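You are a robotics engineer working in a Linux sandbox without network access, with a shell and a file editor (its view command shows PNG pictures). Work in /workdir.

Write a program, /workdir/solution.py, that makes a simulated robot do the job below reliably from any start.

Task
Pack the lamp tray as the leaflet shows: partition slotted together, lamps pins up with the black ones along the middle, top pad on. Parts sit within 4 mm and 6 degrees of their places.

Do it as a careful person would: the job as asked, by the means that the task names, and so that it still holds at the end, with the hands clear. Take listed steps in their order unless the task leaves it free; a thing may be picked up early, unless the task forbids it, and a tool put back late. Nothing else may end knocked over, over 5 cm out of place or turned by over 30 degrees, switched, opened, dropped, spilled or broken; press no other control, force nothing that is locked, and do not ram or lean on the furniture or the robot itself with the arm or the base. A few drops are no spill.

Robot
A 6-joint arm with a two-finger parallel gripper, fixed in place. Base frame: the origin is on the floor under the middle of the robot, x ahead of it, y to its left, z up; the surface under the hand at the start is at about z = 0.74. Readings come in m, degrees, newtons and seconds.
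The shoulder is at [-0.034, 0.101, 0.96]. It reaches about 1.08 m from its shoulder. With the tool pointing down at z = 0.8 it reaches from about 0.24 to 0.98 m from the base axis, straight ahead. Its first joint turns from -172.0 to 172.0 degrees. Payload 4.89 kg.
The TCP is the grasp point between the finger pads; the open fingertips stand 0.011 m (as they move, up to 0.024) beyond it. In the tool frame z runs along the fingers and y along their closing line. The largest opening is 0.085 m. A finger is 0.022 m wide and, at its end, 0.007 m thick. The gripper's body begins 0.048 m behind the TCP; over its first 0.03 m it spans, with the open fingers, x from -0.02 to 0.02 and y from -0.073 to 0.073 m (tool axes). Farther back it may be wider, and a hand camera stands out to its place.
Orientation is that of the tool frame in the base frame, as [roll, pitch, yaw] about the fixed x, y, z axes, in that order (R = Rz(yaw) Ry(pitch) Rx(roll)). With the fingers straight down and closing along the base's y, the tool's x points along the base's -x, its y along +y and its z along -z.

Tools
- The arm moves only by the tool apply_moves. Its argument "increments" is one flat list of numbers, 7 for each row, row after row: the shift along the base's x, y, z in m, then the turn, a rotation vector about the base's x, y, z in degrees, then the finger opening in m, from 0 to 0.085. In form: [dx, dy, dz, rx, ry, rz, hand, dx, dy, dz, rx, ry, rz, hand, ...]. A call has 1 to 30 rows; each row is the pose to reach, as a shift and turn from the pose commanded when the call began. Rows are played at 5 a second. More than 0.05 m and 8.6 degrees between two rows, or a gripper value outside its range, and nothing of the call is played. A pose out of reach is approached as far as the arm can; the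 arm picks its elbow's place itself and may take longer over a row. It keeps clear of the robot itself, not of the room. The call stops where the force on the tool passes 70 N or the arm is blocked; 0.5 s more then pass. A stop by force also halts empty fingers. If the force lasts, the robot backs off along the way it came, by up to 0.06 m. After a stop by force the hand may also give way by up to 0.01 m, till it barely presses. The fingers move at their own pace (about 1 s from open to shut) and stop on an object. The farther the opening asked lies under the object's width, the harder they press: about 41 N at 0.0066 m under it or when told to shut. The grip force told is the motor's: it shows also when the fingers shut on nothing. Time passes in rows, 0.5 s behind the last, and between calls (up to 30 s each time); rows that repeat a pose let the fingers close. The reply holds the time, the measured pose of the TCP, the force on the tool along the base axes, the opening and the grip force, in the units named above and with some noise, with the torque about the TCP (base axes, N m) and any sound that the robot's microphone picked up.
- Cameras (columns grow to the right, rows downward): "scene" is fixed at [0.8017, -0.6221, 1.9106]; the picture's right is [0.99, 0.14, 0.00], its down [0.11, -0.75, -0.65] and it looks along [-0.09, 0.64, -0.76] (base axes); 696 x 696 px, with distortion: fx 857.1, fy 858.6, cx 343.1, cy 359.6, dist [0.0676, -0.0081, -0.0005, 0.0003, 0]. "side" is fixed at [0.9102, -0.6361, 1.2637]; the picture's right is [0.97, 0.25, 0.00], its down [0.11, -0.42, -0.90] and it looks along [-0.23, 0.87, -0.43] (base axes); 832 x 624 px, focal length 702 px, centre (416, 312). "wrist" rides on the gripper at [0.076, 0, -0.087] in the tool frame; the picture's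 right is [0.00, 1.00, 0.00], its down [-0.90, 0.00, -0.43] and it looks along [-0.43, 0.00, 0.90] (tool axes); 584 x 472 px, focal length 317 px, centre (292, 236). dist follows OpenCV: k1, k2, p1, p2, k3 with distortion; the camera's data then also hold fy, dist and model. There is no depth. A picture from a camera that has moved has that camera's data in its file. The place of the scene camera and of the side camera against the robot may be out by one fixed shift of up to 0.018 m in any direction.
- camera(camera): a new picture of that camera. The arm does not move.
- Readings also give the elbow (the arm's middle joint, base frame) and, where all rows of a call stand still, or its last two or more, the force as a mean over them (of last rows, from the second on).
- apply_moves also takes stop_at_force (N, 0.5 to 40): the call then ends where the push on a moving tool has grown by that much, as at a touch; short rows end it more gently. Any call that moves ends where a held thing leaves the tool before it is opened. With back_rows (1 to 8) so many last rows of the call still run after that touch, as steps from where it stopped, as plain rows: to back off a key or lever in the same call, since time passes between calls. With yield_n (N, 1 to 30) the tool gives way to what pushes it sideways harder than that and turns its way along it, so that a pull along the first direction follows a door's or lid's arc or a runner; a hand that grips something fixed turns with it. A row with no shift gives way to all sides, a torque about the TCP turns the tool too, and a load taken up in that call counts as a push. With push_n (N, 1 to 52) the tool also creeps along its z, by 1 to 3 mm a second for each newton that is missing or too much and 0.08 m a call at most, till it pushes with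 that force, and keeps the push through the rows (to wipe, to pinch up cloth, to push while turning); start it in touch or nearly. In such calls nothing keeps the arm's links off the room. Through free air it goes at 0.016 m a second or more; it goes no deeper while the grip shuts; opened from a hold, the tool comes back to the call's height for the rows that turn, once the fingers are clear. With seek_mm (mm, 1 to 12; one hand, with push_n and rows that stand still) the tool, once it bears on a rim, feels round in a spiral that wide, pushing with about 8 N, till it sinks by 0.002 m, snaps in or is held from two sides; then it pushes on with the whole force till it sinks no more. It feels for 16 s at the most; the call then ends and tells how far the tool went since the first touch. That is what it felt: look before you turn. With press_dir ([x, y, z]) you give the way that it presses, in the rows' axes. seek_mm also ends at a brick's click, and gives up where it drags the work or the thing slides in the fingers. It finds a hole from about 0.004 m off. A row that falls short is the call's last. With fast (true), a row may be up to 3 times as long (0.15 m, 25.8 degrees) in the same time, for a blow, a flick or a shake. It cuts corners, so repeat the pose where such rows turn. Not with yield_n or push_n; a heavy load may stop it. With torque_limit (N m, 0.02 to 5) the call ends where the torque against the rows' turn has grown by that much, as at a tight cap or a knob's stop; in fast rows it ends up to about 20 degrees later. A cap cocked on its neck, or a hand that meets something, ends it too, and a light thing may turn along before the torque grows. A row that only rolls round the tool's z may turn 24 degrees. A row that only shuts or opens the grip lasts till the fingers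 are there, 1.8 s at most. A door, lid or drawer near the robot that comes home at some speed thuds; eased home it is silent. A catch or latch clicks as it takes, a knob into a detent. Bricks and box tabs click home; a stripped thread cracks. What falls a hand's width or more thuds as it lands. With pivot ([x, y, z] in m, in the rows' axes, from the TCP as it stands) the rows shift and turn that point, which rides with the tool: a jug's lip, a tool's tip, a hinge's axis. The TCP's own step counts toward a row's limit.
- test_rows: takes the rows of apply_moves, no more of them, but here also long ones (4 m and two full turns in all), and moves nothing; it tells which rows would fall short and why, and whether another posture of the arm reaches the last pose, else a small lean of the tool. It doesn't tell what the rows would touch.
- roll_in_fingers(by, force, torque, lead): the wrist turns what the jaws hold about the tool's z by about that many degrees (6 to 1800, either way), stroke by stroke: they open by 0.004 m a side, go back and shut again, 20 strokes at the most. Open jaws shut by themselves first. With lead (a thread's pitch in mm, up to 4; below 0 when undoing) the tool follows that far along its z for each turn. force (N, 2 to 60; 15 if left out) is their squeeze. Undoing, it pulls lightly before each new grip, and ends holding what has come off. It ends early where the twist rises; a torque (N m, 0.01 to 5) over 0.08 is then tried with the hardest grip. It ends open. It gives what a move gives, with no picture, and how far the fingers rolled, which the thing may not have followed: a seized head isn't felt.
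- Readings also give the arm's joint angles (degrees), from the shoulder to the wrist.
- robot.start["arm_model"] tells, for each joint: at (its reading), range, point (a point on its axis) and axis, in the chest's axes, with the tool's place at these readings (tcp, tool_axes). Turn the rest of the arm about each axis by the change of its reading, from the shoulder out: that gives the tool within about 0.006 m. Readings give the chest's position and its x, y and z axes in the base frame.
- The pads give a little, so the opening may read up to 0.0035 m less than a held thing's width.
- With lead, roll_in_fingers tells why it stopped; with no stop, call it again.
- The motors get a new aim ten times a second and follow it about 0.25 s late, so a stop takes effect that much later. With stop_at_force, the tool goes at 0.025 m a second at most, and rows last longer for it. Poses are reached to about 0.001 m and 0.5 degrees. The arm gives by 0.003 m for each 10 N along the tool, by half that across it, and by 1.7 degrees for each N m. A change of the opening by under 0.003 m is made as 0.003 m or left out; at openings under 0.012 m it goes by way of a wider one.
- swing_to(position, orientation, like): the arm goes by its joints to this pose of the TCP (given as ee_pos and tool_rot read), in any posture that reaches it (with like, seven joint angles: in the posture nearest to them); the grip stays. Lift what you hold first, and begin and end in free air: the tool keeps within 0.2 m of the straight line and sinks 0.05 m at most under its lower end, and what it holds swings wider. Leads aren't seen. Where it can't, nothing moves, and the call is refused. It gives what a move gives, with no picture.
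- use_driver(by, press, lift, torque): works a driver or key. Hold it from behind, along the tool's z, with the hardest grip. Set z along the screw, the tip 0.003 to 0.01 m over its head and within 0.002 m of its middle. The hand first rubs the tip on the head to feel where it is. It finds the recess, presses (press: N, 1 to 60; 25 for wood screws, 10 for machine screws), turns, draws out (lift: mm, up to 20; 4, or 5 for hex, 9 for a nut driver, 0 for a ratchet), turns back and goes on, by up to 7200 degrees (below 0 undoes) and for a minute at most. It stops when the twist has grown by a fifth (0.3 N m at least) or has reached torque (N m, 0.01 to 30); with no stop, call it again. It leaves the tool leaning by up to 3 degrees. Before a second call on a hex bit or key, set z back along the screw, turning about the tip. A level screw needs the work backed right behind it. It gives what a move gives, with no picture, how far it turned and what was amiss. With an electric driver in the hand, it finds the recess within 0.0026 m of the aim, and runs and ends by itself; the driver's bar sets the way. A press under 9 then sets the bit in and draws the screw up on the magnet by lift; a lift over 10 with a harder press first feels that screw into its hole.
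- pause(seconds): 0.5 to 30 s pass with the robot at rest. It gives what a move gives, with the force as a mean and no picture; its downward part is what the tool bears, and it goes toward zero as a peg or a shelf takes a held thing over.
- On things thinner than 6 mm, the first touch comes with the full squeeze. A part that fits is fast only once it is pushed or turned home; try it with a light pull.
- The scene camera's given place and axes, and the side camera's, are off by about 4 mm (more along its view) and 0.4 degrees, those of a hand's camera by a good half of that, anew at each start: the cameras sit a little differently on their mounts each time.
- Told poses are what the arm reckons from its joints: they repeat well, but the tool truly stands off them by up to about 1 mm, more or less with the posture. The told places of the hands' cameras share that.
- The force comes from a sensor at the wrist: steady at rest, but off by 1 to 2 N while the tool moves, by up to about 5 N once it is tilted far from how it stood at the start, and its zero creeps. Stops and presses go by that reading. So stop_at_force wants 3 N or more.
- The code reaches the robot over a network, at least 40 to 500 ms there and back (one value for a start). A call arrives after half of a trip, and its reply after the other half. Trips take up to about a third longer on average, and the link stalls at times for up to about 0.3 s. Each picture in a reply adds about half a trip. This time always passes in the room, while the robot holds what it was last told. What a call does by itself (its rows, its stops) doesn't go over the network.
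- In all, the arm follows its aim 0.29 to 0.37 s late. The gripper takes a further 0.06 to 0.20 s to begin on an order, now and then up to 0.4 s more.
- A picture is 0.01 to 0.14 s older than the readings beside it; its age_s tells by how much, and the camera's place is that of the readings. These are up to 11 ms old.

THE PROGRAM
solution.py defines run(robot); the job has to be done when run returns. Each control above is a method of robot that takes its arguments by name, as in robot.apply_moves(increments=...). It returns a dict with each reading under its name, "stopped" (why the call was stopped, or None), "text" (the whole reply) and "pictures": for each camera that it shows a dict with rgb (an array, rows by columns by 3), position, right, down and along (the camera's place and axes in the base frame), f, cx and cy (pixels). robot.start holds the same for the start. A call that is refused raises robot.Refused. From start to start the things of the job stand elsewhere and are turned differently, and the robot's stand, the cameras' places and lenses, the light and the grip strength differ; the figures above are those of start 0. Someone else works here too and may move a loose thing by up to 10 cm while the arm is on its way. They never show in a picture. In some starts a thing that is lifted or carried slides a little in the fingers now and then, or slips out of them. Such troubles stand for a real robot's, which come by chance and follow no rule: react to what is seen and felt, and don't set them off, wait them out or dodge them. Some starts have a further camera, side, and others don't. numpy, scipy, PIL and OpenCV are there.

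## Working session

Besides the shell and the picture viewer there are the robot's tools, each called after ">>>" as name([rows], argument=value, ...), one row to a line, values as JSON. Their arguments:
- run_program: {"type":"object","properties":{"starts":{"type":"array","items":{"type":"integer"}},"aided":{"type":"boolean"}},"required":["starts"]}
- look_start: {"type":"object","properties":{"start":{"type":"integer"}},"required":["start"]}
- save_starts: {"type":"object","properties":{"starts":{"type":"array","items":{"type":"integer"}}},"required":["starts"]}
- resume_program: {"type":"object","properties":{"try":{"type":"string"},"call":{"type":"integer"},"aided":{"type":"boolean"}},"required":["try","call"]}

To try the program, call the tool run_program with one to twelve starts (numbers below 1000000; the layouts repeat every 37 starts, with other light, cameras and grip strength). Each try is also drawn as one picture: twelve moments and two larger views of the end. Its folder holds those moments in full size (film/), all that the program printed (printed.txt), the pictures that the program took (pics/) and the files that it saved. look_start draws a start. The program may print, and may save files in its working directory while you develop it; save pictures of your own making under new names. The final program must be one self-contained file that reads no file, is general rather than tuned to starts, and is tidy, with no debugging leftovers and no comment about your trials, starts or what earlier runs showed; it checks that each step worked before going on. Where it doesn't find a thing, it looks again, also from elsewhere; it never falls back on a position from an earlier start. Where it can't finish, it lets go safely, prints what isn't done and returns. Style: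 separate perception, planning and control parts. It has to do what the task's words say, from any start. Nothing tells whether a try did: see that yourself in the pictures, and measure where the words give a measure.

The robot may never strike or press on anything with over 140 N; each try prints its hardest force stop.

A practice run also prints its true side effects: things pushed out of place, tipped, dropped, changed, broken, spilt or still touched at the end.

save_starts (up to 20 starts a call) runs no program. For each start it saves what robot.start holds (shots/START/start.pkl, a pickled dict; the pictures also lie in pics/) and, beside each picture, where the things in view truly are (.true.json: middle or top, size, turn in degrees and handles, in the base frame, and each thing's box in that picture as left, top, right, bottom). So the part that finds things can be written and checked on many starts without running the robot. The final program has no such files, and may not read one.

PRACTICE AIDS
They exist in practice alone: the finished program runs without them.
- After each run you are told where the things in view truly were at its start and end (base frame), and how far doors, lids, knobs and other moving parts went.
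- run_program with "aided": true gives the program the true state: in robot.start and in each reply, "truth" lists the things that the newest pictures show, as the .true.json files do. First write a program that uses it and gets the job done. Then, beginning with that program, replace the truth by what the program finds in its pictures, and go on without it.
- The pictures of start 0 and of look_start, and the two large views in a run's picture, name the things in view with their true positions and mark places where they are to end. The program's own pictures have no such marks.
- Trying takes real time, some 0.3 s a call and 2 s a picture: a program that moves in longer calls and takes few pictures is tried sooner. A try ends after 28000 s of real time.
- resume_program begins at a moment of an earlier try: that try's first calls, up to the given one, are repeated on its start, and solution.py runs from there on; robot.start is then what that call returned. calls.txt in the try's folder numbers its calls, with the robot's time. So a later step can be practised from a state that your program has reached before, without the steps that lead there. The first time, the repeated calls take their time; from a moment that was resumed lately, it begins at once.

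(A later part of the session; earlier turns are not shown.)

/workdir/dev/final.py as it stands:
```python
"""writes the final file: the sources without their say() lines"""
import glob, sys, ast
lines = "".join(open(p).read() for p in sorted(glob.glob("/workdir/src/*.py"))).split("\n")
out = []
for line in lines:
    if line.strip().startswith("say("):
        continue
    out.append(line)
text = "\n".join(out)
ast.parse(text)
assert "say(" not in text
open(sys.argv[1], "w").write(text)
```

```bash
cd /workdir && python3 dev/final.py solution.py && python3 dev/lint.py solution.py; awk 'length>100' solution.py | wc -l; wc -l solution.py; sed -n 1,520p solution.py
```

```text
shadows __init__ colour
shadows __init__ colour
shadows scan_lamps colour
shadows __init__ colour
shadows packing_order colour
0
2384 solution.py
"""Pack the lamp tray: slot the partition together, fill the cells, lay the top pad on.

The file has five parts: the shapes of the things, perception, planning, control and the job.
Poses are 4 x 4 matrices in the base frame, lengths are metres and angles are degrees.
"""
import contextlib
import functools
import itertools
from dataclasses import dataclass

import cv2
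import numpy as np
from scipy.ndimage import map_coordinates
from scipy.optimize import least_squares
from scipy.spatial.transform import Rotation

# ======================================================================================
# Poses and the shapes of the things
# ======================================================================================

X, Y, Z = np.eye(3)


def shift(x=0.0, y=0.0, z=0.0):
    pose = np.eye(4)
    pose[:3, 3] = x, y, z
    return pose


def turn(rotation_vector):
    pose = np.eye(4)
    pose[:3, :3] = Rotation.from_rotvec(rotation_vector, degrees=True).as_matrix()
    return pose


def upright(position, yaw=0.0):
    return shift(*position) @ turn(Z * yaw)


def inverse(pose):
    return np.linalg.inv(pose)


def place(pose, points):
    return np.asarray(points, float) @ pose[:3, :3].T + pose[:3, 3]


def origin(pose):
    return pose[:3, 3].copy()


def bearing(vector):
    return float(np.degrees(np.arctan2(vector[1], vector[0])))


def yaw_of(pose):
    return bearing(pose[:3, 0])


def lean_of(pose):
    """Angle between a thing's own z and the vertical."""
    return float(np.degrees(np.arccos(np.clip(pose[2, 2], -1, 1))))


def rotation_between(start, end):
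    return Rotation.from_matrix(end[:3, :3] @ start[:3, :3].T).as_rotvec(degrees=True)


def distance(a, b):
    return float(np.linalg.norm(a[:3, 3] - b[:3, 3]))


def same_pose(a, b, metres, degrees):
    return distance(a, b) < metres and np.linalg.norm(rotation_between(a, b)) < degrees


def sine(angle):
    return np.sin(np.radians(angle))


def wrap(angle, period=360.0):
    return (angle + period / 2) % period - period / 2


def unit(vectors):
    return vectors / (np.linalg.norm(vectors, axis=-1, keepdims=True) + 1e-12)


def interpolate(stations, marks, rows):
    return np.array([np.interp(stations, marks, column) for column in rows.T]).T


def box(xs, ys, zs):
    """The lower and the upper corner of a box with these extents."""
    return np.sort(np.array([xs, ys, zs], float), axis=1).T


def corners(limits):
    return np.array(list(itertools.product(*limits.T)))


def segment(start, end, outward, spacing=0.004):
    """Samples of a straight edge: rows of point, tangent and the way out of its bright face."""
    start, end = np.array(start, float), np.array(end, float)
    count = max(1, round(np.linalg.norm(end - start) / spacing))
    share = (np.arange(count)[:, None] + 0.5) / count
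    directions = np.tile(np.r_[unit(end - start), outward], (count, 1))
    return np.hstack([start + share * (end - start), directions])


def ring(centre, radius, count):
    angles = np.arange(count) * 2 * np.pi / count
    return np.array(centre, float) + radius * np.c_[np.cos(angles), np.sin(angles), 0 * angles]


def fill(solid, spacing=0.025):
    """Points throughout a convex piece that is given by its corners."""
    lines = [np.linspace(a, b, 2 + int(np.linalg.norm(b - a) / spacing))
             for a, b in itertools.combinations(np.unique(solid, axis=0), 2)]
    return np.unique(np.round(np.vstack(lines), 6), axis=0)


def entry(limits, eye, points):
    """At which share of their way the sight lines from the eye to the points meet a box."""
    rays = points - eye
    rays = np.where(np.abs(rays) < 1e-12, 1e-12, rays)
    first, second = (limits[0] - eye) / rays, (limits[1] - eye) / rays
    enter, leave = np.minimum(first, second).max(-1), np.maximum(first, second).min(-1)
    return np.where((enter < leave) & (leave > 0), enter, np.inf)


def rays_hit(limits, eye, points):
    return entry(limits, eye, points) < 0.995


PITCH = 0.057  # from one cell of the tray to the next
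CELL_COLUMNS = PITCH * np.array([-1.5, -0.5, 0.5, 1.5])
CELL_ROWS = PITCH * np.array([-1.0, 0.0, 1.0])


class Shape:
    """A rigid thing in its own frame: its edges for fitting, its boxes for hiding and clearance.

    Parts that may go astray also have a skin: rows of point, normal and area, in their colour.
    """

    channel = "warm"  # the picture layer in which its edges show
    colour = None  # the colour class of its skin
    edges = np.zeros((0, 9))
    boxes = ()

    def solids(self):
        """Convex pieces, each given by points."""
        return [corners(limits) for limits in self.boxes]

    @property
    def contour(self):
        """The shape whose edges to fit when it is seen from the side."""
        return self

    def hull(self):
        """Points along the edges of its boxes."""
        return np.vstack([fill(corners(limits)) for limits in self.boxes])

    def outline(self, eye):
        return self.edges[~self.hides(eye, self.edges[:, :3], margin=-0.0002)]

    def hides(self, eye, points, margin=0.001):
        hidden = np.zeros(len(points), bool)
        for limits in self.boxes:
            hidden |= rays_hit(limits + [[-margin], [margin]], eye, points)
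        return hidden


class Tray(Shape):
    """Origin under the middle, x along the long sides."""

    name = "tray"
    OUTER, INNER = (0.1219, 0.0874), (0.113, 0.0846)
    HEIGHT, FLOOR = 0.048, 0.005

    def __init__(self):
        (length, width), (inner_length, inner_width), top = self.OUTER, self.INNER, self.HEIGHT
        edges, self.boxes = [], []
        for side in (1, -1):
            for y, outward in ((width, Y), (inner_width, -Y)):
                edges.append(segment((-0.11, side * y, top), (0.11, side * y, top), side * outward))
            end, liner = side * length, side * inner_length
            edges.append(segment((end, -0.085, top), (end, 0.085, top), side * X, 0.003))
            for low, high in ((-0.082, -0.035), (-0.022, 0.022), (0.035, 0.082)):
                edges.append(segment((liner, low, top), (liner, high, top), -side * X, 0.003))
            self.boxes.append(box((-length, length), (side * inner_width, side * width), (0, top)))
            self.boxes.append(box((liner, end), (-width, width), (0, top)))
        self.edges = np.vstack(edges)


class Strip(Shape):
    """Origin under the middle, x along the strip. Long ones are slotted from above."""

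    HEIGHT, THICKNESS, MOUTH, THROAT = 0.036, 0.003, 0.004, 0.002
    TUMBLE = (10, 25)  # how far it is apt to pitch and to roll when it falls

    def __init__(self, name, colour, length, top_slots=(), foot_slots=()):
        self.name, self.colour, self.length = name, colour, length
        self.slots = [(x, 0.019) for x in top_slots] + [(x, 0.004) for x in foot_slots]
        half, face, top = length / 2, self.THICKNESS / 2, self.HEIGHT
        self.boxes = [box((-half, half), (-face, face), (0, top))]
        stops = sorted([-half, half] + [x + s * self.MOUTH for x in top_slots for s in (1, -1)])
        self.marks = np.array(stops)
        edges = []
        for side in (1, -1):
            for low, high in zip(stops[::2], stops[1::2]):
                edges.append(segment((low + 0.002, side * face, top),
                                     (high - 0.002, side * face, top), side * Y))
            edges.append(segment((side * half, -0.0004, top), (side * half, 0.0004, top),
                                 side * X, 0.0002))
        self.edges = np.vstack(edges)

    def contour(self):
        half, top = self.length / 2, self.HEIGHT
        edges = [self.edges]
        for y in (self.THICKNESS / 2, -self.THICKNESS / 2):
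            edges.append(segment((0.002 - half, y, 0), (half - 0.002, y, 0), -Z))
            for side in (1, -1):
                end = side * half
                edges.append(segment((end, y, 0.002), (end, y, top - 0.002), side * X, 0.002))
                for x, z in self.slots:
                    wall = x + side * self.THROAT
                    edges.append(segment((wall, y, z), (wall, y, z + 0.013), -side * X, 0.002))
        contour = Shape()
        contour.channel, contour.edges, contour.boxes = "colour", np.vstack(edges), self.boxes
        return contour

    def skin(self):
        """Both faces, each with a margin around it that counts against its colour."""
        half, top = self.length / 2, self.HEIGHT
        xs = np.linspace(0.003 - half, half - 0.003, 12)
        face = [(x, z, 0.03 * self.length / 36) for x in xs for z in (0.003, top / 2, top - 0.003)]
        margin = [(x, z, -0.012 * self.length / 6)
                  for x in xs[::2] + 0.008 for z in (-0.006, top + 0.006)]
        margin += [(side * (half + 0.005), top / 2, -0.0004) for side in (1, -1)]
        return np.array([(x, side * self.THICKNESS / 2, z, 0, side, 0, area)
                         for side in (1, -1) for x, z, area in face + margin])


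class FlatStrip(Shape):
    """A strip that lies on a face: origin under the middle, x along the strip."""

    def __init__(self, strip):
        self.name = strip.name
        length, width = strip.length / 2, strip.HEIGHT / 2
        self.boxes = [box((-length, length), (-width, width), (0, strip.THICKNESS))]

    @staticmethod
    def frame(pose):
        """Its frame in that of the strip, for a strip that lies at this pose."""
        side = -np.copysign(90, pose[2, 1])
        return shift(z=Strip.HEIGHT / 2) @ turn(X * side) @ shift(z=-Strip.THICKNESS / 2)


class Pad(Shape):
    """Origin under the middle, x along the long sides; the tab stands across them."""

    name, colour = "top pad", "card"
    HALF, THICKNESS, HOLE = (0.1116, 0.0833), 0.003, 0.0145
    HEIGHT, TUMBLE = 0.003, (10, 10)
    TAB = box((-0.0025, 0.0025), (-0.03, 0.03), (0.003, 0.038))

    def __init__(self):
        (length, width), top = self.HALF, self.THICKNESS
        self.holes = np.array([(x, y, top) for x in CELL_COLUMNS for y in CELL_ROWS])
        self.boxes = [box((-length, length), (-width, width), (0, top)), self.TAB]
        edges = []
        for side in (1, -1):
            edges.append(segment((-0.108, side * width, top), (0.108, side * width, top), side * Y))
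            edges.append(segment((side * length, -0.08, top), (side * length, 0.08, top), side * X))
        spokes = ring((0, 0, 0), 1.0, 20)
        for hole in self.holes:
            edges.append(np.hstack([hole + self.HOLE * spokes, np.cross(Z, spokes), -spokes]))
        self.edges = np.vstack(edges)

    def skin(self):
        """The webs of the upper face; the holes and a margin count against its colour."""
        length, width = self.HALF
        webs = np.vstack([ring(hole, 0.023, 6) for hole in self.holes])
        square = np.clip(ring((0, 0, self.THICKNESS), 1.42, 20), -1, 1)
        margin = square * (1.1 * length, 1.12 * width, 1)
        areas = (webs, 0.0004), (self.holes, -0.0016), (margin, -0.0004)
        return np.array([(*point, *Z, area) for points, area in areas for point in points])

    def hides(self, eye, points, margin=0.001):
        plate, tab = (rays_hit(b + [[-margin], [margin]], eye, points) for b in self.boxes)
        rays = points - eye
        crossing = eye + rays * ((self.THICKNESS - eye[2]) / (rays[:, 2] + 1e-12))[:, None]
        to_hole = np.linalg.norm(crossing[:, None] - self.holes, axis=2).min(1)
        return tab | (plate & (to_hole > self.HOLE - 3 * margin))


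class Lamp(Shape):
    """Origin in the middle of the lens, z toward the pins, x through both pins."""

    RADIUS, HEIGHT = 0.025, 0.059
    PIN_OFFSET, PIN_RADIUS = 0.005, 0.0025
    TUMBLE = (70, 0)
    # profiles, as pairs of radius and height
    BELL = ((0.025, 0.0015), (0.0249, 0.005), (0.024, 0.0095), (0.0228, 0.014), (0.0202, 0.019),
            (0.0179, 0.0235), (0.011, 0.033))
    NECK = ((0.0112, 0.033), (0.011, 0.0485), (0.0085, 0.052))

    def __init__(self, colour):
        self.name, self.colour, self.channel = colour + " lamp", colour, "colour"
        self.boxes = [box((-0.022, 0.022), (-0.022, 0.022), (0, 0.022)),
                      box((-0.011, 0.011), (-0.011, 0.011), (0.022, self.HEIGHT))]
        self.solids = [np.vstack([ring((0, 0, z), r, 72) for r, z in profile])
                       for profile in (self.BELL, self.NECK)]

    def skin(self):
        lens = [(0.006, 0.0)] * (self.colour == "white")
        profile = np.array([*lens, *self.BELL[::2], (0.011, 0.041), *self.NECK[1:], (0.0, 0.052)])
        bands = []
        for index, (low, high) in enumerate(zip(profile, profile[1:])):
            (radius, z), (widening, rise) = (low + high) / 2, high - low
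            spokes = place(turn(Z * 13 * index), ring((0, 0, 0), 1.0, 12))
            area = np.full(12, np.hypot(widening, rise) * radius * np.pi / 6)
            bands.append(np.c_[radius * spokes + z * Z, unit(rise * spokes - widening * Z), area])
        return np.vstack(bands)

    def outline(self, eye):
        """The silhouette: the hulls of bell and neck, each where the other does not cover it."""
        sight = unit(0.025 * Z - eye)
        across = unit(np.cross(sight, X if abs(sight[0]) < 0.7 else Y))
        axes = np.array([across, np.cross(sight, across)])

        def flatten(points):
            rays = points - eye
            return (1000 * (rays @ axes.T) / (rays @ sight)[:, None]).astype(np.float32)

        hulls = [solid[cv2.convexHull(flatten(solid), returnPoints=False)[:, 0]]
                 for solid in self.solids]
        samples = []
        for hull, other in zip(hulls, hulls[::-1]):
            loop = np.vstack([hull, hull[:1]])
            arc = np.r_[0, np.cumsum(np.linalg.norm(np.diff(loop, axis=0), axis=1))]
            stations = np.arange(0, arc[-1] - 0.0005, 0.002)
            here, ahead = (interpolate(stations + lead, arc, loop) for lead in (0, 0.0005))
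            cover = flatten(other)
            free = [cv2.pointPolygonTest(cover, tuple(map(float, p)), True) < -5
                    for p in flatten(here)]
            outward = unit(here - hull.mean(0))
            samples.append(np.hstack([here, unit(ahead - here), outward])[free])
        return np.vstack(samples)


class Rim(Shape):
    """A lamp as it is taken by its rim: origin a radius under the rim's middle, y across it."""

    name = "lamp"
    boxes = (box((-0.025, 0.055), (-0.025, 0.025), (-0.03, 0.06)),)


class Rack(Shape):
    """The strips' rack; the strips run along its x, side by side."""

    name = "rack"
    HALF, FLOOR, HEIGHT = (0.075, 0.082), 0.008, 0.021

    def __init__(self):
        (length, width), floor = self.HALF, self.FLOOR
        edges, self.boxes = [], [box((-length, length), (-width, width), (0, floor))]
        for side in (1, -1):
            block, x, y = (side * 0.044, side * 0.066), side * length, side * width
            self.boxes.append(box(block, (-width, width), (floor, self.HEIGHT)))
            edges.append(segment((-0.042, y, floor), (0.042, y, floor), side * Y, 0.002))
            edges.append(segment((x, -0.08, floor), (x, 0.08, floor), side * X))
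        self.edges = np.vstack(edges)


class Leaflet(Shape):
    """Origin in the middle of the lower edge, z up the leaning sheet; it is given a wide berth."""

    name = "leaflet"
    WIDTH, RUN, RISE = 0.42, 0.148, 0.262
    LEAN = turn(-X * np.degrees(np.arctan2(RUN, RISE)))
    boxes = (box((-0.225, 0.225), (-0.012, 0.2), (-0.1, 0.315)),)
    solids = (corners(box((-0.222, 0.222), (-0.008, 0.008), (-0.006, 0.31))),)


@dataclass(eq=False)
class Thing:
    shape: Shape
    pose: np.ndarray


TRAY, PAD, RACK, LEAFLET = Tray(), Pad(), Rack(), Leaflet()
LONG_STRIP = Strip("long strip", "grey", 0.236, top_slots=(-PITCH, 0.0, PITCH))
SHORT_STRIP = Strip("short strip", "blue", 0.167, foot_slots=(-PITCH / 2, PITCH / 2))
LAMPS = {colour: Lamp(colour) for colour in ("white", "black")}
RACK_ORDER = tuple(zip([SHORT_STRIP] * 3 + [LONG_STRIP] * 2, 0.034 * np.arange(-2, 3)))

FULL_OPENING, FINGER_WIDTH = 0.085, 0.022


def finger_reach(opening):
    """How far the fingertips stand beyond the TCP; they swing on links as they close."""
    link, pivot = 0.057, 0.0052

    def rise(width):
        return np.sqrt(link ** 2 - (width / 2 - pivot) ** 2)

    return 0.0105 + rise(opening) - rise(FULL_OPENING)


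def gripper_solids(opening):
    """Convex pieces of the gripper, as corner points in the tool frame."""
    tip, gap = finger_reach(opening), opening / 2
    solids = [corners(box((-0.03, 0.03), (-0.04, 0.04), (-0.08, -0.066))),
              corners(box((-0.019, 0.019), (-0.04, 0.04), (-0.07, -0.048)))]
    for side in (1, -1):
        def slab(half_width, inner, outer, z):
            return corners(box((-half_width, half_width), (side * inner, side * outer), (z, z)))

        pad_root = slab(0.011, gap, gap + 0.008, tip - 0.038)
        solids.append(np.vstack([slab(0.011, gap, gap + 0.007, tip), pad_root]))
        solids.append(np.vstack([slab(0.007, gap, gap + 0.013, tip - 0.01),
                                 slab(0.007, gap, gap + 0.016, tip - 0.04)]))
        solids.append(np.vstack([slab(0.018, gap + 0.0005, gap + 0.017, tip - 0.04),
                                 slab(0.018, 0.006, 0.03, -0.075)]))
        solids.append(np.vstack([slab(0.014, gap + 0.003, gap + 0.031, tip - 0.037),
                                 slab(0.014, 0.025, 0.073, -0.07)]))
    return solids


# ======================================================================================
# Perception
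# ======================================================================================

# the hand camera in the tool frame, before it is calibrated
NOMINAL_MOUNT = np.array([[0.0, -0.9026, -0.4305, 0.0757],
                          [1.0, 0.0, 0.0, 0.0],
                          [0.0, -0.4305, 0.9026, -0.0864],
                          [0.0, 0.0, 0.0, 1.0]])
BENCH_COLOUR = np.array([80, 95, 84], np.float32)
ON_BENCH, ANY_WAY = (0, 1, 5), (0, 1, 2, 3, 4, 5)  # the axes that a fit may move along
FAINT, CLEAR = 0.28, 0.4  # how strongly pins or an edge stand out


def told_camera_pose(picture):
    pose = shift(*picture["position"])
    axes = np.array([picture["right"], picture["down"], picture["along"]]).T
    pose[:3, :3] = Rotation.from_matrix(axes).as_matrix()
    return pose


def nudge(step):
    """Pose for a small step: three shifts in metres, three turns in degrees."""
    return shift(*step[:3]) @ turn(step[3:])


def tints(rgb):
    """How warm and how green each pixel is, whatever its brightness."""
    red, green, blue = np.moveaxis(np.log(rgb + 4.0), -1, 0)
    return red - blue, 2 * green - red - blue


def soft(value, width):
    """A test for being above zero that passes from -1 to 1 over some width."""
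    return np.clip(value / width, -1, 1)


def about(tint, middle, span):
    return soft(span - np.abs(tint - middle), 0.05)


def sample(image, pixels, interpolation):
    grid = pixels.astype(np.float32).reshape(pixels.shape[0], -1, 2)
    return cv2.remap(image, grid, None, interpolation).reshape(pixels.shape[:-1] + image.shape[2:])


class View:
    """A picture, balanced on the bench's colour, with the pose and lens that it was taken with."""

    def __init__(self, picture, pose, tool=None, opening=None):
        self.pose, self.tool = pose, tool
        self.focal = np.array([picture["f"], picture.get("fy", picture["f"])])
        self.centre = np.array([picture["cx"], picture["cy"]]) - 0.5
        self.distortion = picture.get("dist")
        self.rgb = self._balanced(picture["rgb"].astype(np.float32))
        self.clear = np.ones(self.rgb.shape[:2], np.float32)
        self.clear[:3] = self.clear[-3:] = self.clear[:, :3] = self.clear[:, -3:] = 0
        if tool is not None:
            for solid in gripper_solids(opening):
                self.blot(self.clear, place(tool, solid), 5)
        self._layers = {}

    @staticmethod
    def _balanced(rgb):
        coarse = cv2.blur(rgb, (5, 5))[::4, ::4]
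        warmth, greenness = tints(coarse)
        bench = (greenness > 0.2) & (np.abs(warmth + 0.05) < 0.22) & (coarse[..., 1] > 45)
        if bench.sum() < 300:
            return rgb
        gain = BENCH_COLOUR / np.median(coarse[bench], axis=0)
        return (rgb * gain / gain[1] * np.clip(gain[1], 0.7, 1.4)).astype(np.float32)

    def blot(self, image, solid, margin):
        """Set to zero where a convex piece appears, and some pixels around it."""
        hull = cv2.convexHull(np.round(self.project(solid)).astype(np.int32))
        cv2.fillConvexPoly(image, hull, 0)
        cv2.polylines(image, [hull], True, 0, 2 * margin)

    @property
    def eye(self):
        return self.pose[:3, 3]
```

```bash
cd /workdir && sed -n 520,1060p solution.py
```

```text
    def project(self, points, pose=None):
        pose = self.pose if pose is None else pose
        local = (points - pose[:3, 3]) @ pose[:3, :3]
        flat = np.clip(local[..., :2] / np.maximum(local[..., 2:], 1e-3), -2.5, 2.5)
        if self.distortion is not None:
            k1, k2, p1, p2, k3 = self.distortion
            x, y = flat[..., 0], flat[..., 1]
            r = np.minimum(x * x + y * y, 1.0)
            gain = 1 + r * (k1 + r * (k2 + r * k3))
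            flat = np.stack([x * gain + 2 * p1 * x * y + p2 * (r + 2 * x * x),
                             y * gain + 2 * p2 * x * y + p1 * (r + 2 * y * y)], -1)
        return flat * self.focal + self.centre

    def layer(self, name):
        """Edge images, and colour classes from -1 (surely not) to 1 (surely), 0 where unseen."""
        if not self._layers:
            sharp = cv2.GaussianBlur(self.rgb, (0, 0), 0.6)
            smooth = cv2.GaussianBlur(self.rgb, (0, 0), 0.9)
            warmth, greenness = tints(smooth)
            light = smooth[..., 0] / BENCH_COLOUR[0]
            neutral = np.minimum(soft(0.12 - greenness, 0.04), about(warmth, 0.2, 0.33))
            warm_grey = np.minimum(soft(0.21 - greenness, 0.04), about(warmth, 0.27, 0.19))
            classes = {
                "bench": np.minimum.reduce([soft(greenness - 0.17, 0.04), soft(light - 0.3, 0.1),
                                            about(warmth, -0.05, 0.24)]),
                "card": np.minimum(soft(warmth - 0.3, 0.08), soft(light - 0.4, 0.1)),
                "blue": soft(-0.4 - warmth, 0.1),
                "white": np.minimum.reduce([soft(light - 1.2, 0.15), soft(0.18 - greenness, 0.04),
                                            about(warmth, 0.06, 0.24)]),
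                "grey": np.minimum(soft(light - 0.3, 0.1), np.maximum(neutral, warm_grey)),
                "paper": np.minimum(soft(light - 1.75, 0.15), soft(0.3 - warmth, 0.05)),
                "black": np.minimum.reduce([soft(0.68 - smooth[..., 1] / BENCH_COLOUR[1], 0.08),
                                            soft(0.22 - greenness, 0.08),
                                            soft(0.5 - np.abs(warmth), 0.08)]),
            }
            warm = sharp[..., 0] - 0.85 * sharp[..., 2]
            classes["glow"] = np.clip(warm / 50, 0, 1.5)
            classes["only blue"] = np.maximum(classes["blue"], 0)
            self._layers = {key: value * self.clear for key, value in classes.items()}
            self._layers.update(warm=warm, colour=sharp, clear=self.clear)
        return self._layers[name]

    def sample(self, name, pixels, interpolation=cv2.INTER_LINEAR):
        return sample(self.layer(name), pixels, interpolation)

    def at(self, name, points):
        return self.sample(name, self.project(points))

    def share(self, name, points):
        """The part of the points in sight that show a colour class; None if few are in sight."""
        seen = self.at("clear", points) > 0.9
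        if seen.mean() < 0.3:
            return None
        return float((self.at(name, points)[seen] > 0).mean())


# ---- coarse search: slide a set of colour probes over the bench -----------------------

def patch(xs, ys, z, spacing=0.008):
    axes = [np.linspace(a, b, max(1, round(abs(b - a) / spacing) + 1)) for a, b in (xs, ys)]
    return np.array([(x, y, z) for x in axes[0] for y in axes[1]])


def border(length, width, z):
    sides = [patch((-length, length), (s * width, s * width), z) for s in (1, -1)]
    return np.vstack(sides + [patch((s * length, s * length), (-width, width), z) for s in (1, -1)])


def disc(radius, z):
    return np.vstack([ring((0, 0, z), radius * share, count)
                      for share, count in ((1.0, 16), (0.65, 10), (0.3, 5))])


def scan(view, probes, bench_z, centre, radius, step, yaws, count, apart, least):
    """Best poses for probes of (colour class, points at one height, weight), best first."""
    extent = max(np.linalg.norm(points[:, :2], axis=1).max() for _, points, _ in probes)
    rim, half = int(extent / step) + 2, int(radius / step)
    ticks = step * np.arange(-half - rim, half + rim + 1)
    xs, ys = np.meshgrid(centre[0] + ticks, centre[1] + ticks)
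    plans = [view.at(name, np.dstack([xs, ys, np.full_like(xs, bench_z + points[0, 2])]))
             for name, points, _ in probes]
    total = sum(abs(weight) for _, _, weight in probes)
    size = cv2.getOptimalDFTSize(len(ticks))
    spectra = [cv2.dft(np.pad(plan, (0, size - len(ticks)))) for plan in plans]
    best = np.full((2 * half + 1, 2 * half + 1), -1.0, np.float32)
    best_yaw = np.zeros_like(best)
    for yaw in yaws:
        product = 0
        for spectrum, (_, points, weight) in zip(spectra, probes):
            cells = np.round(place(turn(Z * yaw), points)[:, :2] / step).astype(int) + rim
            kernel = np.zeros((size, size), np.float32)
            np.add.at(kernel, (cells[:, 1], cells[:, 0]), weight / total / len(points))
            product = product + cv2.mulSpectrums(spectrum, cv2.dft(kernel), 0, conjB=True)
        score = cv2.idft(product, flags=cv2.DFT_SCALE)[:len(best), :len(best)]
        best_yaw[score > best] = yaw
        best = np.maximum(best, score)
    best = 0.95 * best + 0.05 * cv2.GaussianBlur(best, (0, 0), 2)
    found = []
    while len(found) < count and best.max() > least:
        row, column = np.unravel_index(best.argmax(), best.shape)
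        position = xs[row + rim, column + rim], ys[row + rim, column + rim], bench_z
        found.append((upright(position, best_yaw[row, column]), float(best[row, column])))
        cv2.circle(best, (int(column), int(row)), int(apart / step), -1.0, -1)
    return found


def poses(hits):
    return [pose for pose, _ in hits]


def scan_tray(view, bench_z, centre, radius):
    length, width = TRAY.OUTER
    probes = [("card", patch((-0.1, 0.1), (-0.06, 0.06), 0.02, 0.012), 0.5)]
    for z in (0.002, TRAY.HEIGHT):
        probes += [("card", border(length - 0.005, width - 0.004, z), 1.0),
                   ("card", border(length + 0.007, width + 0.007, z), -1.0)]
    return scan(view, probes, bench_z, centre, radius, 0.004, range(0, 180, 4), 3, 0.08, 0.2)


def scan_pad(view, bench_z, centre, radius):
    length, width = PAD.HALF
    top = PAD.THICKNESS
    holes = np.vstack([ring(hole, 0.007, 6) for hole in PAD.holes])
    webs = np.vstack([ring(hole, 0.022, 8) for hole in PAD.holes])
    probes = [("card", holes, -1.0), ("card", webs, 1.0),
              ("card", border(length + 0.007, width + 0.007, top), -0.5)]
    return scan(view, probes, bench_z, centre, radius, 0.004, range(0, 180, 4), 2, 0.1, 0.3)


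def scan_clutter(view, bench_z, centre, radius):
    """Places that look like a mix of card and blue, the size of the strips' rack."""
    probes = [("card", disc(0.06, 0.02), 1.0), ("blue", disc(0.06, 0.02), 1.0),
              ("bench", disc(0.07, 0.01), -0.5), ("bench", ring((0, 0, 0), 0.125, 48), 0.5)]
    return scan(view, probes, bench_z, centre, radius, 0.006, [0], 10, 0.1, -0.1)


def scan_strips(view, strips, foot_z, centre, radius, yaws):
    """Places for a set of (strip, sideways offset) that stand side by side on their edges."""
    tops, flanks, ends, beyond = [], [], [], []
    for strip, y in strips:
        half, top = strip.length / 2, strip.HEIGHT
        tops.append(patch((-half, half), (y, y), top, 0.002))
        for side in (1, -1):
            flanks.append(tops[-1] + side * 0.004 * Y)
            ends.append(patch((side * (half - 0.014), side * (half - 0.002)), (y, y), top, 0.002))
            beyond.append(ends[-1] + side * 0.016 * X)
    probes = [("glow", np.vstack(points), weight)
              for points, weight in ((tops, 1.0), (flanks, -1.0), (ends, 0.3), (beyond, -0.3))]
    probes += [("only blue", top - 0.01 * Z, 0.1 if strip is SHORT_STRIP else -0.1)
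               for top, (strip, _) in zip(tops, strips)]
    return scan(view, probes, foot_z, centre, radius, 0.002, yaws, 3, 0.02, 0.04)


def scan_leaflets(view, bench_z, centre, radius):
    def line(low, high, rise):
        back = rise * LEAFLET.RUN / LEAFLET.RISE
        return patch((low, high), (back, back), rise)

    half = LEAFLET.WIDTH / 2
    probes = [("paper", line(-half, half, -0.012), -1.0),
              ("paper", line(-half, half, LEAFLET.RISE + 0.012), -1.0)]
    for rise in (0.008, 0.09, 0.18, LEAFLET.RISE - 0.008):
        beside = np.vstack([line(s * (half + 0.008), s * (half + 0.03), rise) for s in (1, -1)])
        probes += [("paper", line(0.005 - half, half - 0.005, rise), 0.8), ("paper", beside, -0.3)]
    return scan(view, probes, bench_z, centre, radius, 0.008, range(0, 360, 3), 2, 0.4, 0.45)


def scan_lamps(view, colour, bench_z, centre, radius):
    probes = [(colour, disc(0.019, 0.008), 1.0), (colour, disc(0.007, 0.042), 0.5),
              (colour, ring((0, 0, 0.008), 0.032, 32), -1.0),
              (colour, ring((0, 0, 0.05), 0.03, 32), -0.3),
              ("bench", ring((0, 0, 0.004), 0.034, 32), 0.5)]
    return scan(view, probes, bench_z, centre, radius, 0.003, [0], 20, 0.04, 0.35)


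# ---- fine fit: pull a shape's edges onto those of the picture --------------------------

@dataclass
class Fit:
    pose: np.ndarray
    support: float = 0.0  # share of the edges in sight that the pictures bear out
    spread: float = 1.0  # standard deviation of the position

    def good(self, support=0.5, spread=0.0005):
        return self.support >= support and self.spread <= spread


@dataclass
class Matches:
    """Points on a shape's edges, and where a picture shows those edges."""

    points: np.ndarray
    targets: np.ndarray
    normals: np.ndarray
    weights: np.ndarray

    def misses(self, pixels):
        return ((pixels - self.targets) * self.normals).sum(1)


def match_edges(view, shape, pose, reach, hiders=()):
    """For each edge sample in sight, the best picture edge within reach pixels across it."""
    samples = shape.outline(place(inverse(pose), view.eye))
    points = place(pose, samples[:, :3])
    seen = np.ones(len(points), bool)
    for other in hiders:
        back = inverse(other.pose)
        seen &= ~other.shape.hides(place(back, view.eye), place(back, points))
    if len(points):
        seen &= view.at("clear", points) > 0.99
    samples, points = samples[seen], points[seen]
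    if not len(points):
        return Matches(np.zeros((0, 3)), np.zeros((0, 2)), np.zeros((0, 2)), np.zeros(0))
    pixels = view.project(points)
    along, outward = (view.project(place(pose, samples[:, :3] + 1e-4 * way)) - pixels
                      for way in (samples[:, 3:6], samples[:, 6:9]))
    along = unit(along)
    normals = along[:, ::-1] * (1, -1)
    normals *= np.where((normals * outward).sum(1) < 0, -1, 1)[:, None]

    steps = np.arange(-reach - 1.0, reach + 1.01, 0.5)
    lines = pixels[:, None] + steps[None, :, None] * normals[:, None]
    signed = shape.channel == "warm"
    profile = np.mean([view.sample("warm" if signed else "colour", lines + k * along[:, None],
                                   cv2.INTER_CUBIC) for k in (-1, 0, 1)], axis=0)
    slope = profile[:, :-2] - profile[:, 2:]
    if not signed:
        slope = np.linalg.norm(slope + 2 * (slope - slope.mean(-1, keepdims=True)), axis=-1) / 2
    steps = steps[1:-1]
    before, here, after = slope[:, :-2], slope[:, 1:-1], slope[:, 2:]
    nearness = 1 - 0.4 * (steps[1:-1] / reach) ** 2
    merit = np.where((here >= before) & (here >= after), here, 0) * nearness
    rows, peak = np.arange(len(points)), merit.argmax(1)
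    before, here, after = before[rows, peak], here[rows, peak], after[rows, peak]
    fraction = np.clip(0.5 * (before - after) / (before - 2 * here + after - 1e-6), -0.5, 0.5)
    offsets = steps[1:-1][peak] + 0.5 * fraction
    weights = np.clip((here - 2.0) / 8.0, 0, 1) * (merit[rows, peak] > 0)
    return Matches(samples[:, :3], pixels + offsets[:, None] * normals, normals, weights)


def solve(misses, sigmas, start, tolerance):
    """Robust least squares with a Gaussian prior; returns the step and its covariance."""
    def terms(scaled):
        values = misses(scaled * sigmas)
        robust = np.sign(values) * tolerance * np.sqrt(np.log1p((values / tolerance) ** 2))
        return np.r_[robust / 0.5, scaled]

    result = least_squares(terms, start / sigmas, method="lm", max_nfev=25 * len(sigmas), xtol=1e-4)
    return result.x * sigmas, np.linalg.inv(result.jac.T @ result.jac) * np.outer(sigmas, sigmas)


def fit_shape(views, shape, pose, free=ON_BENCH, reaches=(8, 5, 3, 2), hiders=(),
              sigmas=(0.01, 5.0), frame=None):
    """Fit a pose to pictures along the free axes (0-2 shifts, 3-5 turns) of its own or a frame."""
    free, frame = list(free), pose if frame is None else frame
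    in_frame = inverse(frame) @ pose
    scale = np.repeat(sigmas, 3)[free]
    values = np.zeros(len(free))

    def posed(values):
        step = np.zeros(6)
        step[free] = values
        return frame @ nudge(step) @ in_frame

    def misses(values):
        moved = posed(values)
        return np.concatenate([found.misses(view.project(place(moved, found.points)))
                               for view, found in zip(views, matches)])

    for reach in reaches:
        matches = [match_edges(view, shape, posed(values), reach, hiders) for view in views]
        weights = np.concatenate([found.weights for found in matches])
        if np.count_nonzero(weights) < 12:
            return Fit(pose)
        values, covariance = solve(lambda v: misses(v) * weights, scale, values, reach / 4)
    support = np.mean((np.abs(misses(values)) < 0.9) & (weights > 0.1))
    spread = max(np.sqrt(covariance[k, k]) for k, axis in enumerate(free) if axis < 3)
    return Fit(posed(values), float(support), float(spread))


def calibrate(views, tray, mount):
    """Find the hand camera's true mount and the tray's pose from several views of the tray."""
    sigmas = np.r_[[0.004] * 3, [0.3] * 3, 0.02, 0.02, 0.001, 5.0]
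    values = np.zeros(10)

    def unpack(values):
        return mount @ nudge(values[:6]), tray @ nudge(np.r_[values[6:9], 0, 0, values[9]])

    def misses(values):
        new_mount, new_tray = unpack(values)
        return [m.misses(view.project(place(new_tray, m.points), view.tool @ new_mount))
                for view, m in zip(views, matches)]

    for reach in (12, 8, 5, 3, 2, 2):
        new_mount, new_tray = unpack(values)
        for view in views:
            view.pose = view.tool @ new_mount
        matches = [match_edges(view, TRAY, new_tray, reach) for view in views]
        weights = np.concatenate([m.weights for m in matches])
        values, _ = solve(lambda v: np.concatenate(misses(v)) * weights, sigmas, values, reach / 4)
    support = min(np.mean((np.abs(miss) < 0.9) & (m.weights > 0.1)) if len(miss) else 0.0
                  for miss, m in zip(misses(values), matches))
    return (*unpack(values), float(support))


def find_pins(view, lamp, pose, reach=0.003):
    """A lamp's pose from the round edges of its pin heads, and how clearly they stand out."""
    step, half = 0.00025, 64
    ticks = step * np.arange(-half, half + 1)
    xs, ys = np.meshgrid(ticks, ticks)
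    pixels = view.project(place(pose, np.dstack([xs, ys, np.full_like(xs, lamp.HEIGHT)])))
    light = np.log(np.abs(view.sample("colour", pixels, cv2.INTER_CUBIC).mean(-1)) + 25)
    down, right = np.gradient(cv2.GaussianBlur(light, (0, 0), 1.2), 1000 * step)
    slope = right + 1j * down
    edges = np.exp(2j * np.angle(slope)) * np.abs(slope) / (np.abs(slope) + 0.1)
    spokes = (xs + 1j * ys)[half - 16:half + 17, half - 16:half + 17]
    rim = np.exp(-0.5 * ((np.abs(spokes) - lamp.PIN_RADIUS) / 0.0003) ** 2)
    head = np.exp(2j * np.angle(spokes)) * rim / rim.sum()
    spots = np.float32(cv2.filter2D(edges.real, -1, head.real)
                       + cv2.filter2D(edges.imag, -1, head.imag))

    def best_of(xs, ys, yaws):
        grid = np.array(np.meshgrid(xs, ys, yaws)).reshape(3, -1)
        angles = np.radians(grid[2])
        spoke = lamp.PIN_OFFSET * np.array([np.cos(angles), np.sin(angles)])
        first, second = (map_coordinates(spots, half + (grid[:2] + side * spoke)[::-1] / step)
                         for side in (1, -1))
        scores = (first + second) / 2 - 0.3 * np.abs(first - second)
        return *grid[:, scores.argmax()], float(scores.max())

    shifts, fine = np.arange(-reach, reach, step), np.linspace(-1, 1, 17)
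    x, y, yaw, _ = best_of(shifts, shifts, range(0, 180, 3))
    x, y, yaw, strength = best_of(x + step * fine, y + step * fine, yaw + 3 * fine)
    return pose @ upright((x, y, 0), yaw), strength


def find_top_edge(view, strip, seat):
    """The pose of a strip in its slots, from where its grey or blue face ends, and how clearly."""
    side = np.sign(place(inverse(seat), view.eye)[1]) * strip.THICKNESS / 2
    edge = patch((-0.42 * strip.length, 0.42 * strip.length), (side, side), strip.HEIGHT, 0.002)
    options = [seat @ shift(z=rise) @ turn(Y * pitch)
               for rise in np.arange(-0.003, 0.026, 0.0005) for pitch in np.arange(-5, 5.1, 0.25)]
    points = np.array([place(option, edge) for option in options])
    above, below = (tints(view.at("colour", points + height * Z) + 30)[0]
                    for height in (0.0014, -0.0014))
    contrast = (above - below) * view.at("clear", points)
    best = contrast.mean(1).argmax()
    return options[best], float(np.mean(contrast[best] > 0.05))


# ---- finding the things -----------------------------------------------------------------

def refit_tray(view, pose, hiders):
    """The tray near a pose; its walls show several parallel edges, so several starts are tried."""
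    def attempt(x, y, reaches=(4, 3, 2)):
        return fit_shape([view], TRAY, pose @ shift(x, y), ON_BENCH, reaches, hiders, (0.003, 2.0))

    near = attempt(0, 0)
    if near.support > 0.93:
        return near
    others = [attempt(x, y) for x, y in ((0.0035, 0), (-0.0035, 0), (0, 0.003), (0, -0.003))]
    best = max([*others, attempt(0, 0, (12, 8, 5, 3, 2))], key=lambda fit: fit.support)
    return best if best.support > near.support + 0.04 else near


def locate_tray(view, bench_z, centre, radius, contents, seeds):
    """The tray anywhere in an area; its contents, given in its frame, look much like its walls."""
    def attempt(pose):
        inside = [Thing(thing.shape, pose @ thing.pose) for thing in contents]
        return fit_shape([view], TRAY, pose, (0, 1, 2, 5), (12, 8, 5, 3, 2), inside, (0.005, 5))

    offsets = [(0, 0)]
    if contents:
        offsets = list(itertools.product((0, -0.012, 0.012, -0.024, 0.024), (0, -0.01, 0.01)))
    seeds = [*seeds, *poses(scan_tray(view, bench_z, centre, radius))]
    fits = [attempt(pose @ shift(*offset)) for pose in seeds for offset in offsets]
    return max(fits, key=lambda fit: fit.support * fit.good(0, 0.003), default=Fit(np.eye(4)))


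def spot_free_places(view, bench_z, centre, radius):
    """Places with nothing but bare bench around them."""
    probes = [("bench", np.vstack([disc(0.025, 0), disc(0.045, 0)]), 1.0)]
    return poses(scan(view, probes, bench_z, centre, radius, 0.006, [0], 30, 0.04, 0.93))


def spot_racks(view, bench_z, centre, radius, others, strips):
    """Likely places of the rack by the strips that stand in it, best first."""
    seeds = [pose for pose in poses(scan_clutter(view, bench_z, centre, radius))
             if all(distance(pose, other) > 0.14 for other in others)]
    found = [hit for seed in seeds[:5] for hit in
             scan_strips(view, strips, bench_z + RACK.FLOOR, origin(seed), 0.05, range(0, 360, 2))]
    return [pose @ shift(z=-RACK.FLOOR) for pose in poses(sorted(found, key=lambda hit: -hit[1]))]


def spot_lamps(view, lamp, bench_z, centre, radius, hiders=()):
    """Upright lamps of one colour whose outlines fit a close picture."""
    hits = scan_lamps(view, lamp.colour, bench_z, centre, radius)
    fits = [fit_shape([view], lamp, pose, (0, 1), (9, 5, 3, 2), hiders)
            for pose, score in hits if score > 0.5]
    return [fit.pose for fit in fits if fit.good(0.6, 0.001)]


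def fit_strip(view, strip, pose, hiders, reach=0.015):
    """Fit a standing strip: sideways by its top edges, then lengthwise by its ends and slots."""
    pose = fit_shape([view], strip, pose, (1, 5), (6, 4, 2), hiders).pose
    offsets = np.arange(-reach, reach, 0.0002)
    points = np.zeros((len(strip.marks), len(offsets), 3))
    points[..., 0], points[..., 2] = strip.marks[:, None] + offsets, strip.HEIGHT
    before, after = (view.at("colour", place(pose, points + side * 0.0006 * X)) for side in (-1, 1))
    steps = np.sqrt(np.linalg.norm(before - after, axis=2) * view.at("clear", place(pose, points)))
    pose = pose @ shift(offsets[steps.sum(0).argmax()])
    return fit_shape([view], strip, pose, ON_BENCH, (2, 2), hiders)


def face_matches(view, strip, pose):
    """Short strips are blue and long ones are not; a strip seen edge on passes."""
    eye = place(inverse(pose), view.eye)
    if abs(eye[1]) < 0.3 * eye[2]:
        return True
    side = np.sign(eye[1]) * strip.THICKNESS / 2
    blue = view.share("blue", place(pose, patch((-0.07, 0.07), (side, side), strip.HEIGHT - 0.008)))
    return blue is None or (blue > 0.4) == (strip is SHORT_STRIP)


def check_rack(view, pose, racked):
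    """The strips that stand in a rack at this pose, and how well the picture bears each out."""
    strips = [Thing(strip, pose @ shift(0, y, RACK.FLOOR)) for strip, y in racked]
    fits = [fit_strip(view, strip.shape, strip.pose, strips[:k] + strips[k + 1:])
            for k, strip in enumerate(strips)]
    return strips, [fit.support * face_matches(view, strip.shape, fit.pose)
                    for strip, fit in zip(strips, fits)]


def fit_packed_pad(view, seat, hiders):
    """The pad in or on the tray; the rim looks much like its edge, so several heights are tried."""
    fits = [fit_shape([view], PAD, raised_seat, ANY_WAY, reaches, hiders, (0.004, 2.0))
            for raised_seat in (seat, seat @ shift(z=0.007), seat @ shift(z=0.014))
            for reaches in ((3, 2, 2), (8, 5, 3, 2))]
    return max(fits, key=lambda fit: fit.support)


# ---- parts that have gone astray ---------------------------------------------------------

class Evidence:
    """Where a picture shows a colour that no known thing accounts for, and what hides the rest."""

    STEP, GRAZING = 3, 0.1

    def __init__(self, view, shape, things):
        self.view, colour = view, shape.colour
        height, width = view.clear.shape
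        pixels = np.dstack(np.meshgrid(np.arange(1, width, self.STEP),
                                       np.arange(1, height, self.STEP)))
        rays = unit(np.dstack([(pixels - view.centre) / view.focal, np.ones(pixels.shape[:2])]))
        depth = np.full(pixels.shape[:2], 2.0)
        coloured = np.uint8(cv2.blur(view.layer(colour), (7, 7)) > -0.1)
        expanses = cv2.morphologyEx(coloured, cv2.MORPH_OPEN, np.ones((91, 91)))
        open_to_view = 1.0 - np.float32(expanses)
        for thing in things:
            camera = inverse(thing.pose) @ view.pose
            for limits in thing.shape.boxes * (thing.shape is not RACK):
                depth = np.minimum(depth, entry(limits, origin(camera), place(camera, rays)))
            if thing.shape.colour == colour or thing.shape is LEAFLET:
                for solid in thing.shape.solids:
                    view.blot(open_to_view, place(thing.pose, solid), 3)
        depth = cv2.resize(np.float32(depth), (width, height), interpolation=cv2.INTER_NEAREST)
        halo = np.ones((3, 3) if isinstance(shape, Strip) else (1, 1))
        shown = cv2.dilate(view.layer(colour), halo) * open_to_view
        self.image = np.dstack([cv2.GaussianBlur(shown, (0, 0), 1.4), depth])

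    def at(self, points):
        """From 1 (of that colour) to -1 (not so); 0 where the picture cannot tell."""
        pixels = self.view.project(points).astype(np.float32)
        found = sample(self.image, pixels, cv2.INTER_NEAREST)
        ranges = np.linalg.norm(points - self.view.eye, axis=-1)
        return found[..., 0] * (ranges < found[..., 1] + 0.004)

    def score(self, skin, frames):
        """For many poses, the area of a skin that is borne out, less the area that is not."""
        turns, shifts = frames[:, :3, :3].transpose(0, 2, 1), frames[:, None, :3, 3]
        points, normals = skin[:, :3] @ turns + shifts, skin[:, 3:6] @ turns
        rays = self.view.eye - points
        ranges = np.linalg.norm(rays, axis=-1)
        facing = np.maximum((normals * rays).sum(-1) / ranges - self.GRAZING, 0) / ranges ** 2
        found = self.at(points)
        return (facing * skin[:, 6] * np.where(skin[:, 6] > 0, found, np.maximum(found, 0))).sum(1)


def random_steps(rng, count, shifts, turns):
    steps = np.tile(np.eye(4), (count, 1, 1))
    size = 0.1 ** rng.random((count, 1))
    steps[:, :3, 3] = rng.normal(size=(count, 3)) * size * shifts
    rotations = Rotation.from_rotvec(rng.normal(size=(count, 3)) * size * turns, degrees=True)
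    steps[:, :3, :3] = rotations.as_matrix()
    return steps


def search_poses(evidence, shape, centre, radius):
    """Poses in any attitude that best explain the evidence: many guesses, each climbing uphill."""
    rng = np.random.default_rng(0)
    extent = np.ptp(shape.hull, axis=0)
    middle = shift(z=shape.HEIGHT / 2)

    def score(frames):
        frames = frames @ inverse(middle)
        lowest = (frames[:, 2, :3] @ shape.skin[:, :3].T).min(1) + frames[:, 2, 3]
        under_bench = np.maximum(centre[2] - lowest, 0)
        return sum(each.score(shape.skin, frames) for each in evidence) - 5 * under_bench

    points = centre + rng.uniform((-radius, -radius, 0.005), (radius, radius, 0.09), (400, 400, 3))
    votes = sum(each.at(points) for each in evidence) + 0.7 * rng.random((400, 400))
    points = points.reshape(-1, 3)[np.argsort(-votes.ravel())[:3000]].repeat(4, axis=0)
    angles = rng.normal(size=(len(points), 3)) * (1000, *shape.TUMBLE)
    frames = np.tile(np.eye(4), (len(points), 1, 1))
    frames[:, :3, 3] = points
    frames[:, :3, :3] = Rotation.from_euler("ZYX", angles, degrees=True).as_matrix()
    scores = score(frames)
    for keep in np.geomspace(200, 12, 30).astype(int):
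        frames = frames[np.argsort(-scores)]
        kinds = np.round(np.c_[frames[:, :3, 3] / 0.02, 1.2 * frames[:, :3, 2]])
        firsts = np.unique(kinds, axis=0, return_index=True)[1]
        frames = frames[np.sort(firsts)[:keep]]
        brood, pace = 2000 // len(frames), np.sqrt(keep / 200)
        steps = random_steps(rng, len(frames) * brood, pace * (0.008 + 0.08 * extent),
                             pace * 1.5 / (extent.sum() - extent))
        steps[::brood] = np.eye(4)
        children = frames.repeat(brood, axis=0) @ steps
        merits = score(children).reshape(-1, brood)
        frames, scores = children[brood * np.arange(len(frames)) + merits.argmax(1)], merits.max(1)
    return list(frames @ inverse(middle))


def spot_standing_strips(view, strip, centre, radius):
    """Places where the top edge of a strip may show, on the bench or on the rack."""
    return [pose for foot_z in centre[2] + np.array([0.0, RACK.FLOOR, RACK.HEIGHT]) for pose, _ in
            scan_strips(view, [(strip, 0.0)], foot_z, centre, radius, range(0, 180, 2))]


def locate_stray(views, shape, things, centre, radius, seeds=()):
    """The fit of a part in any attitude near a place on the bench, or None if nothing shows."""
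```

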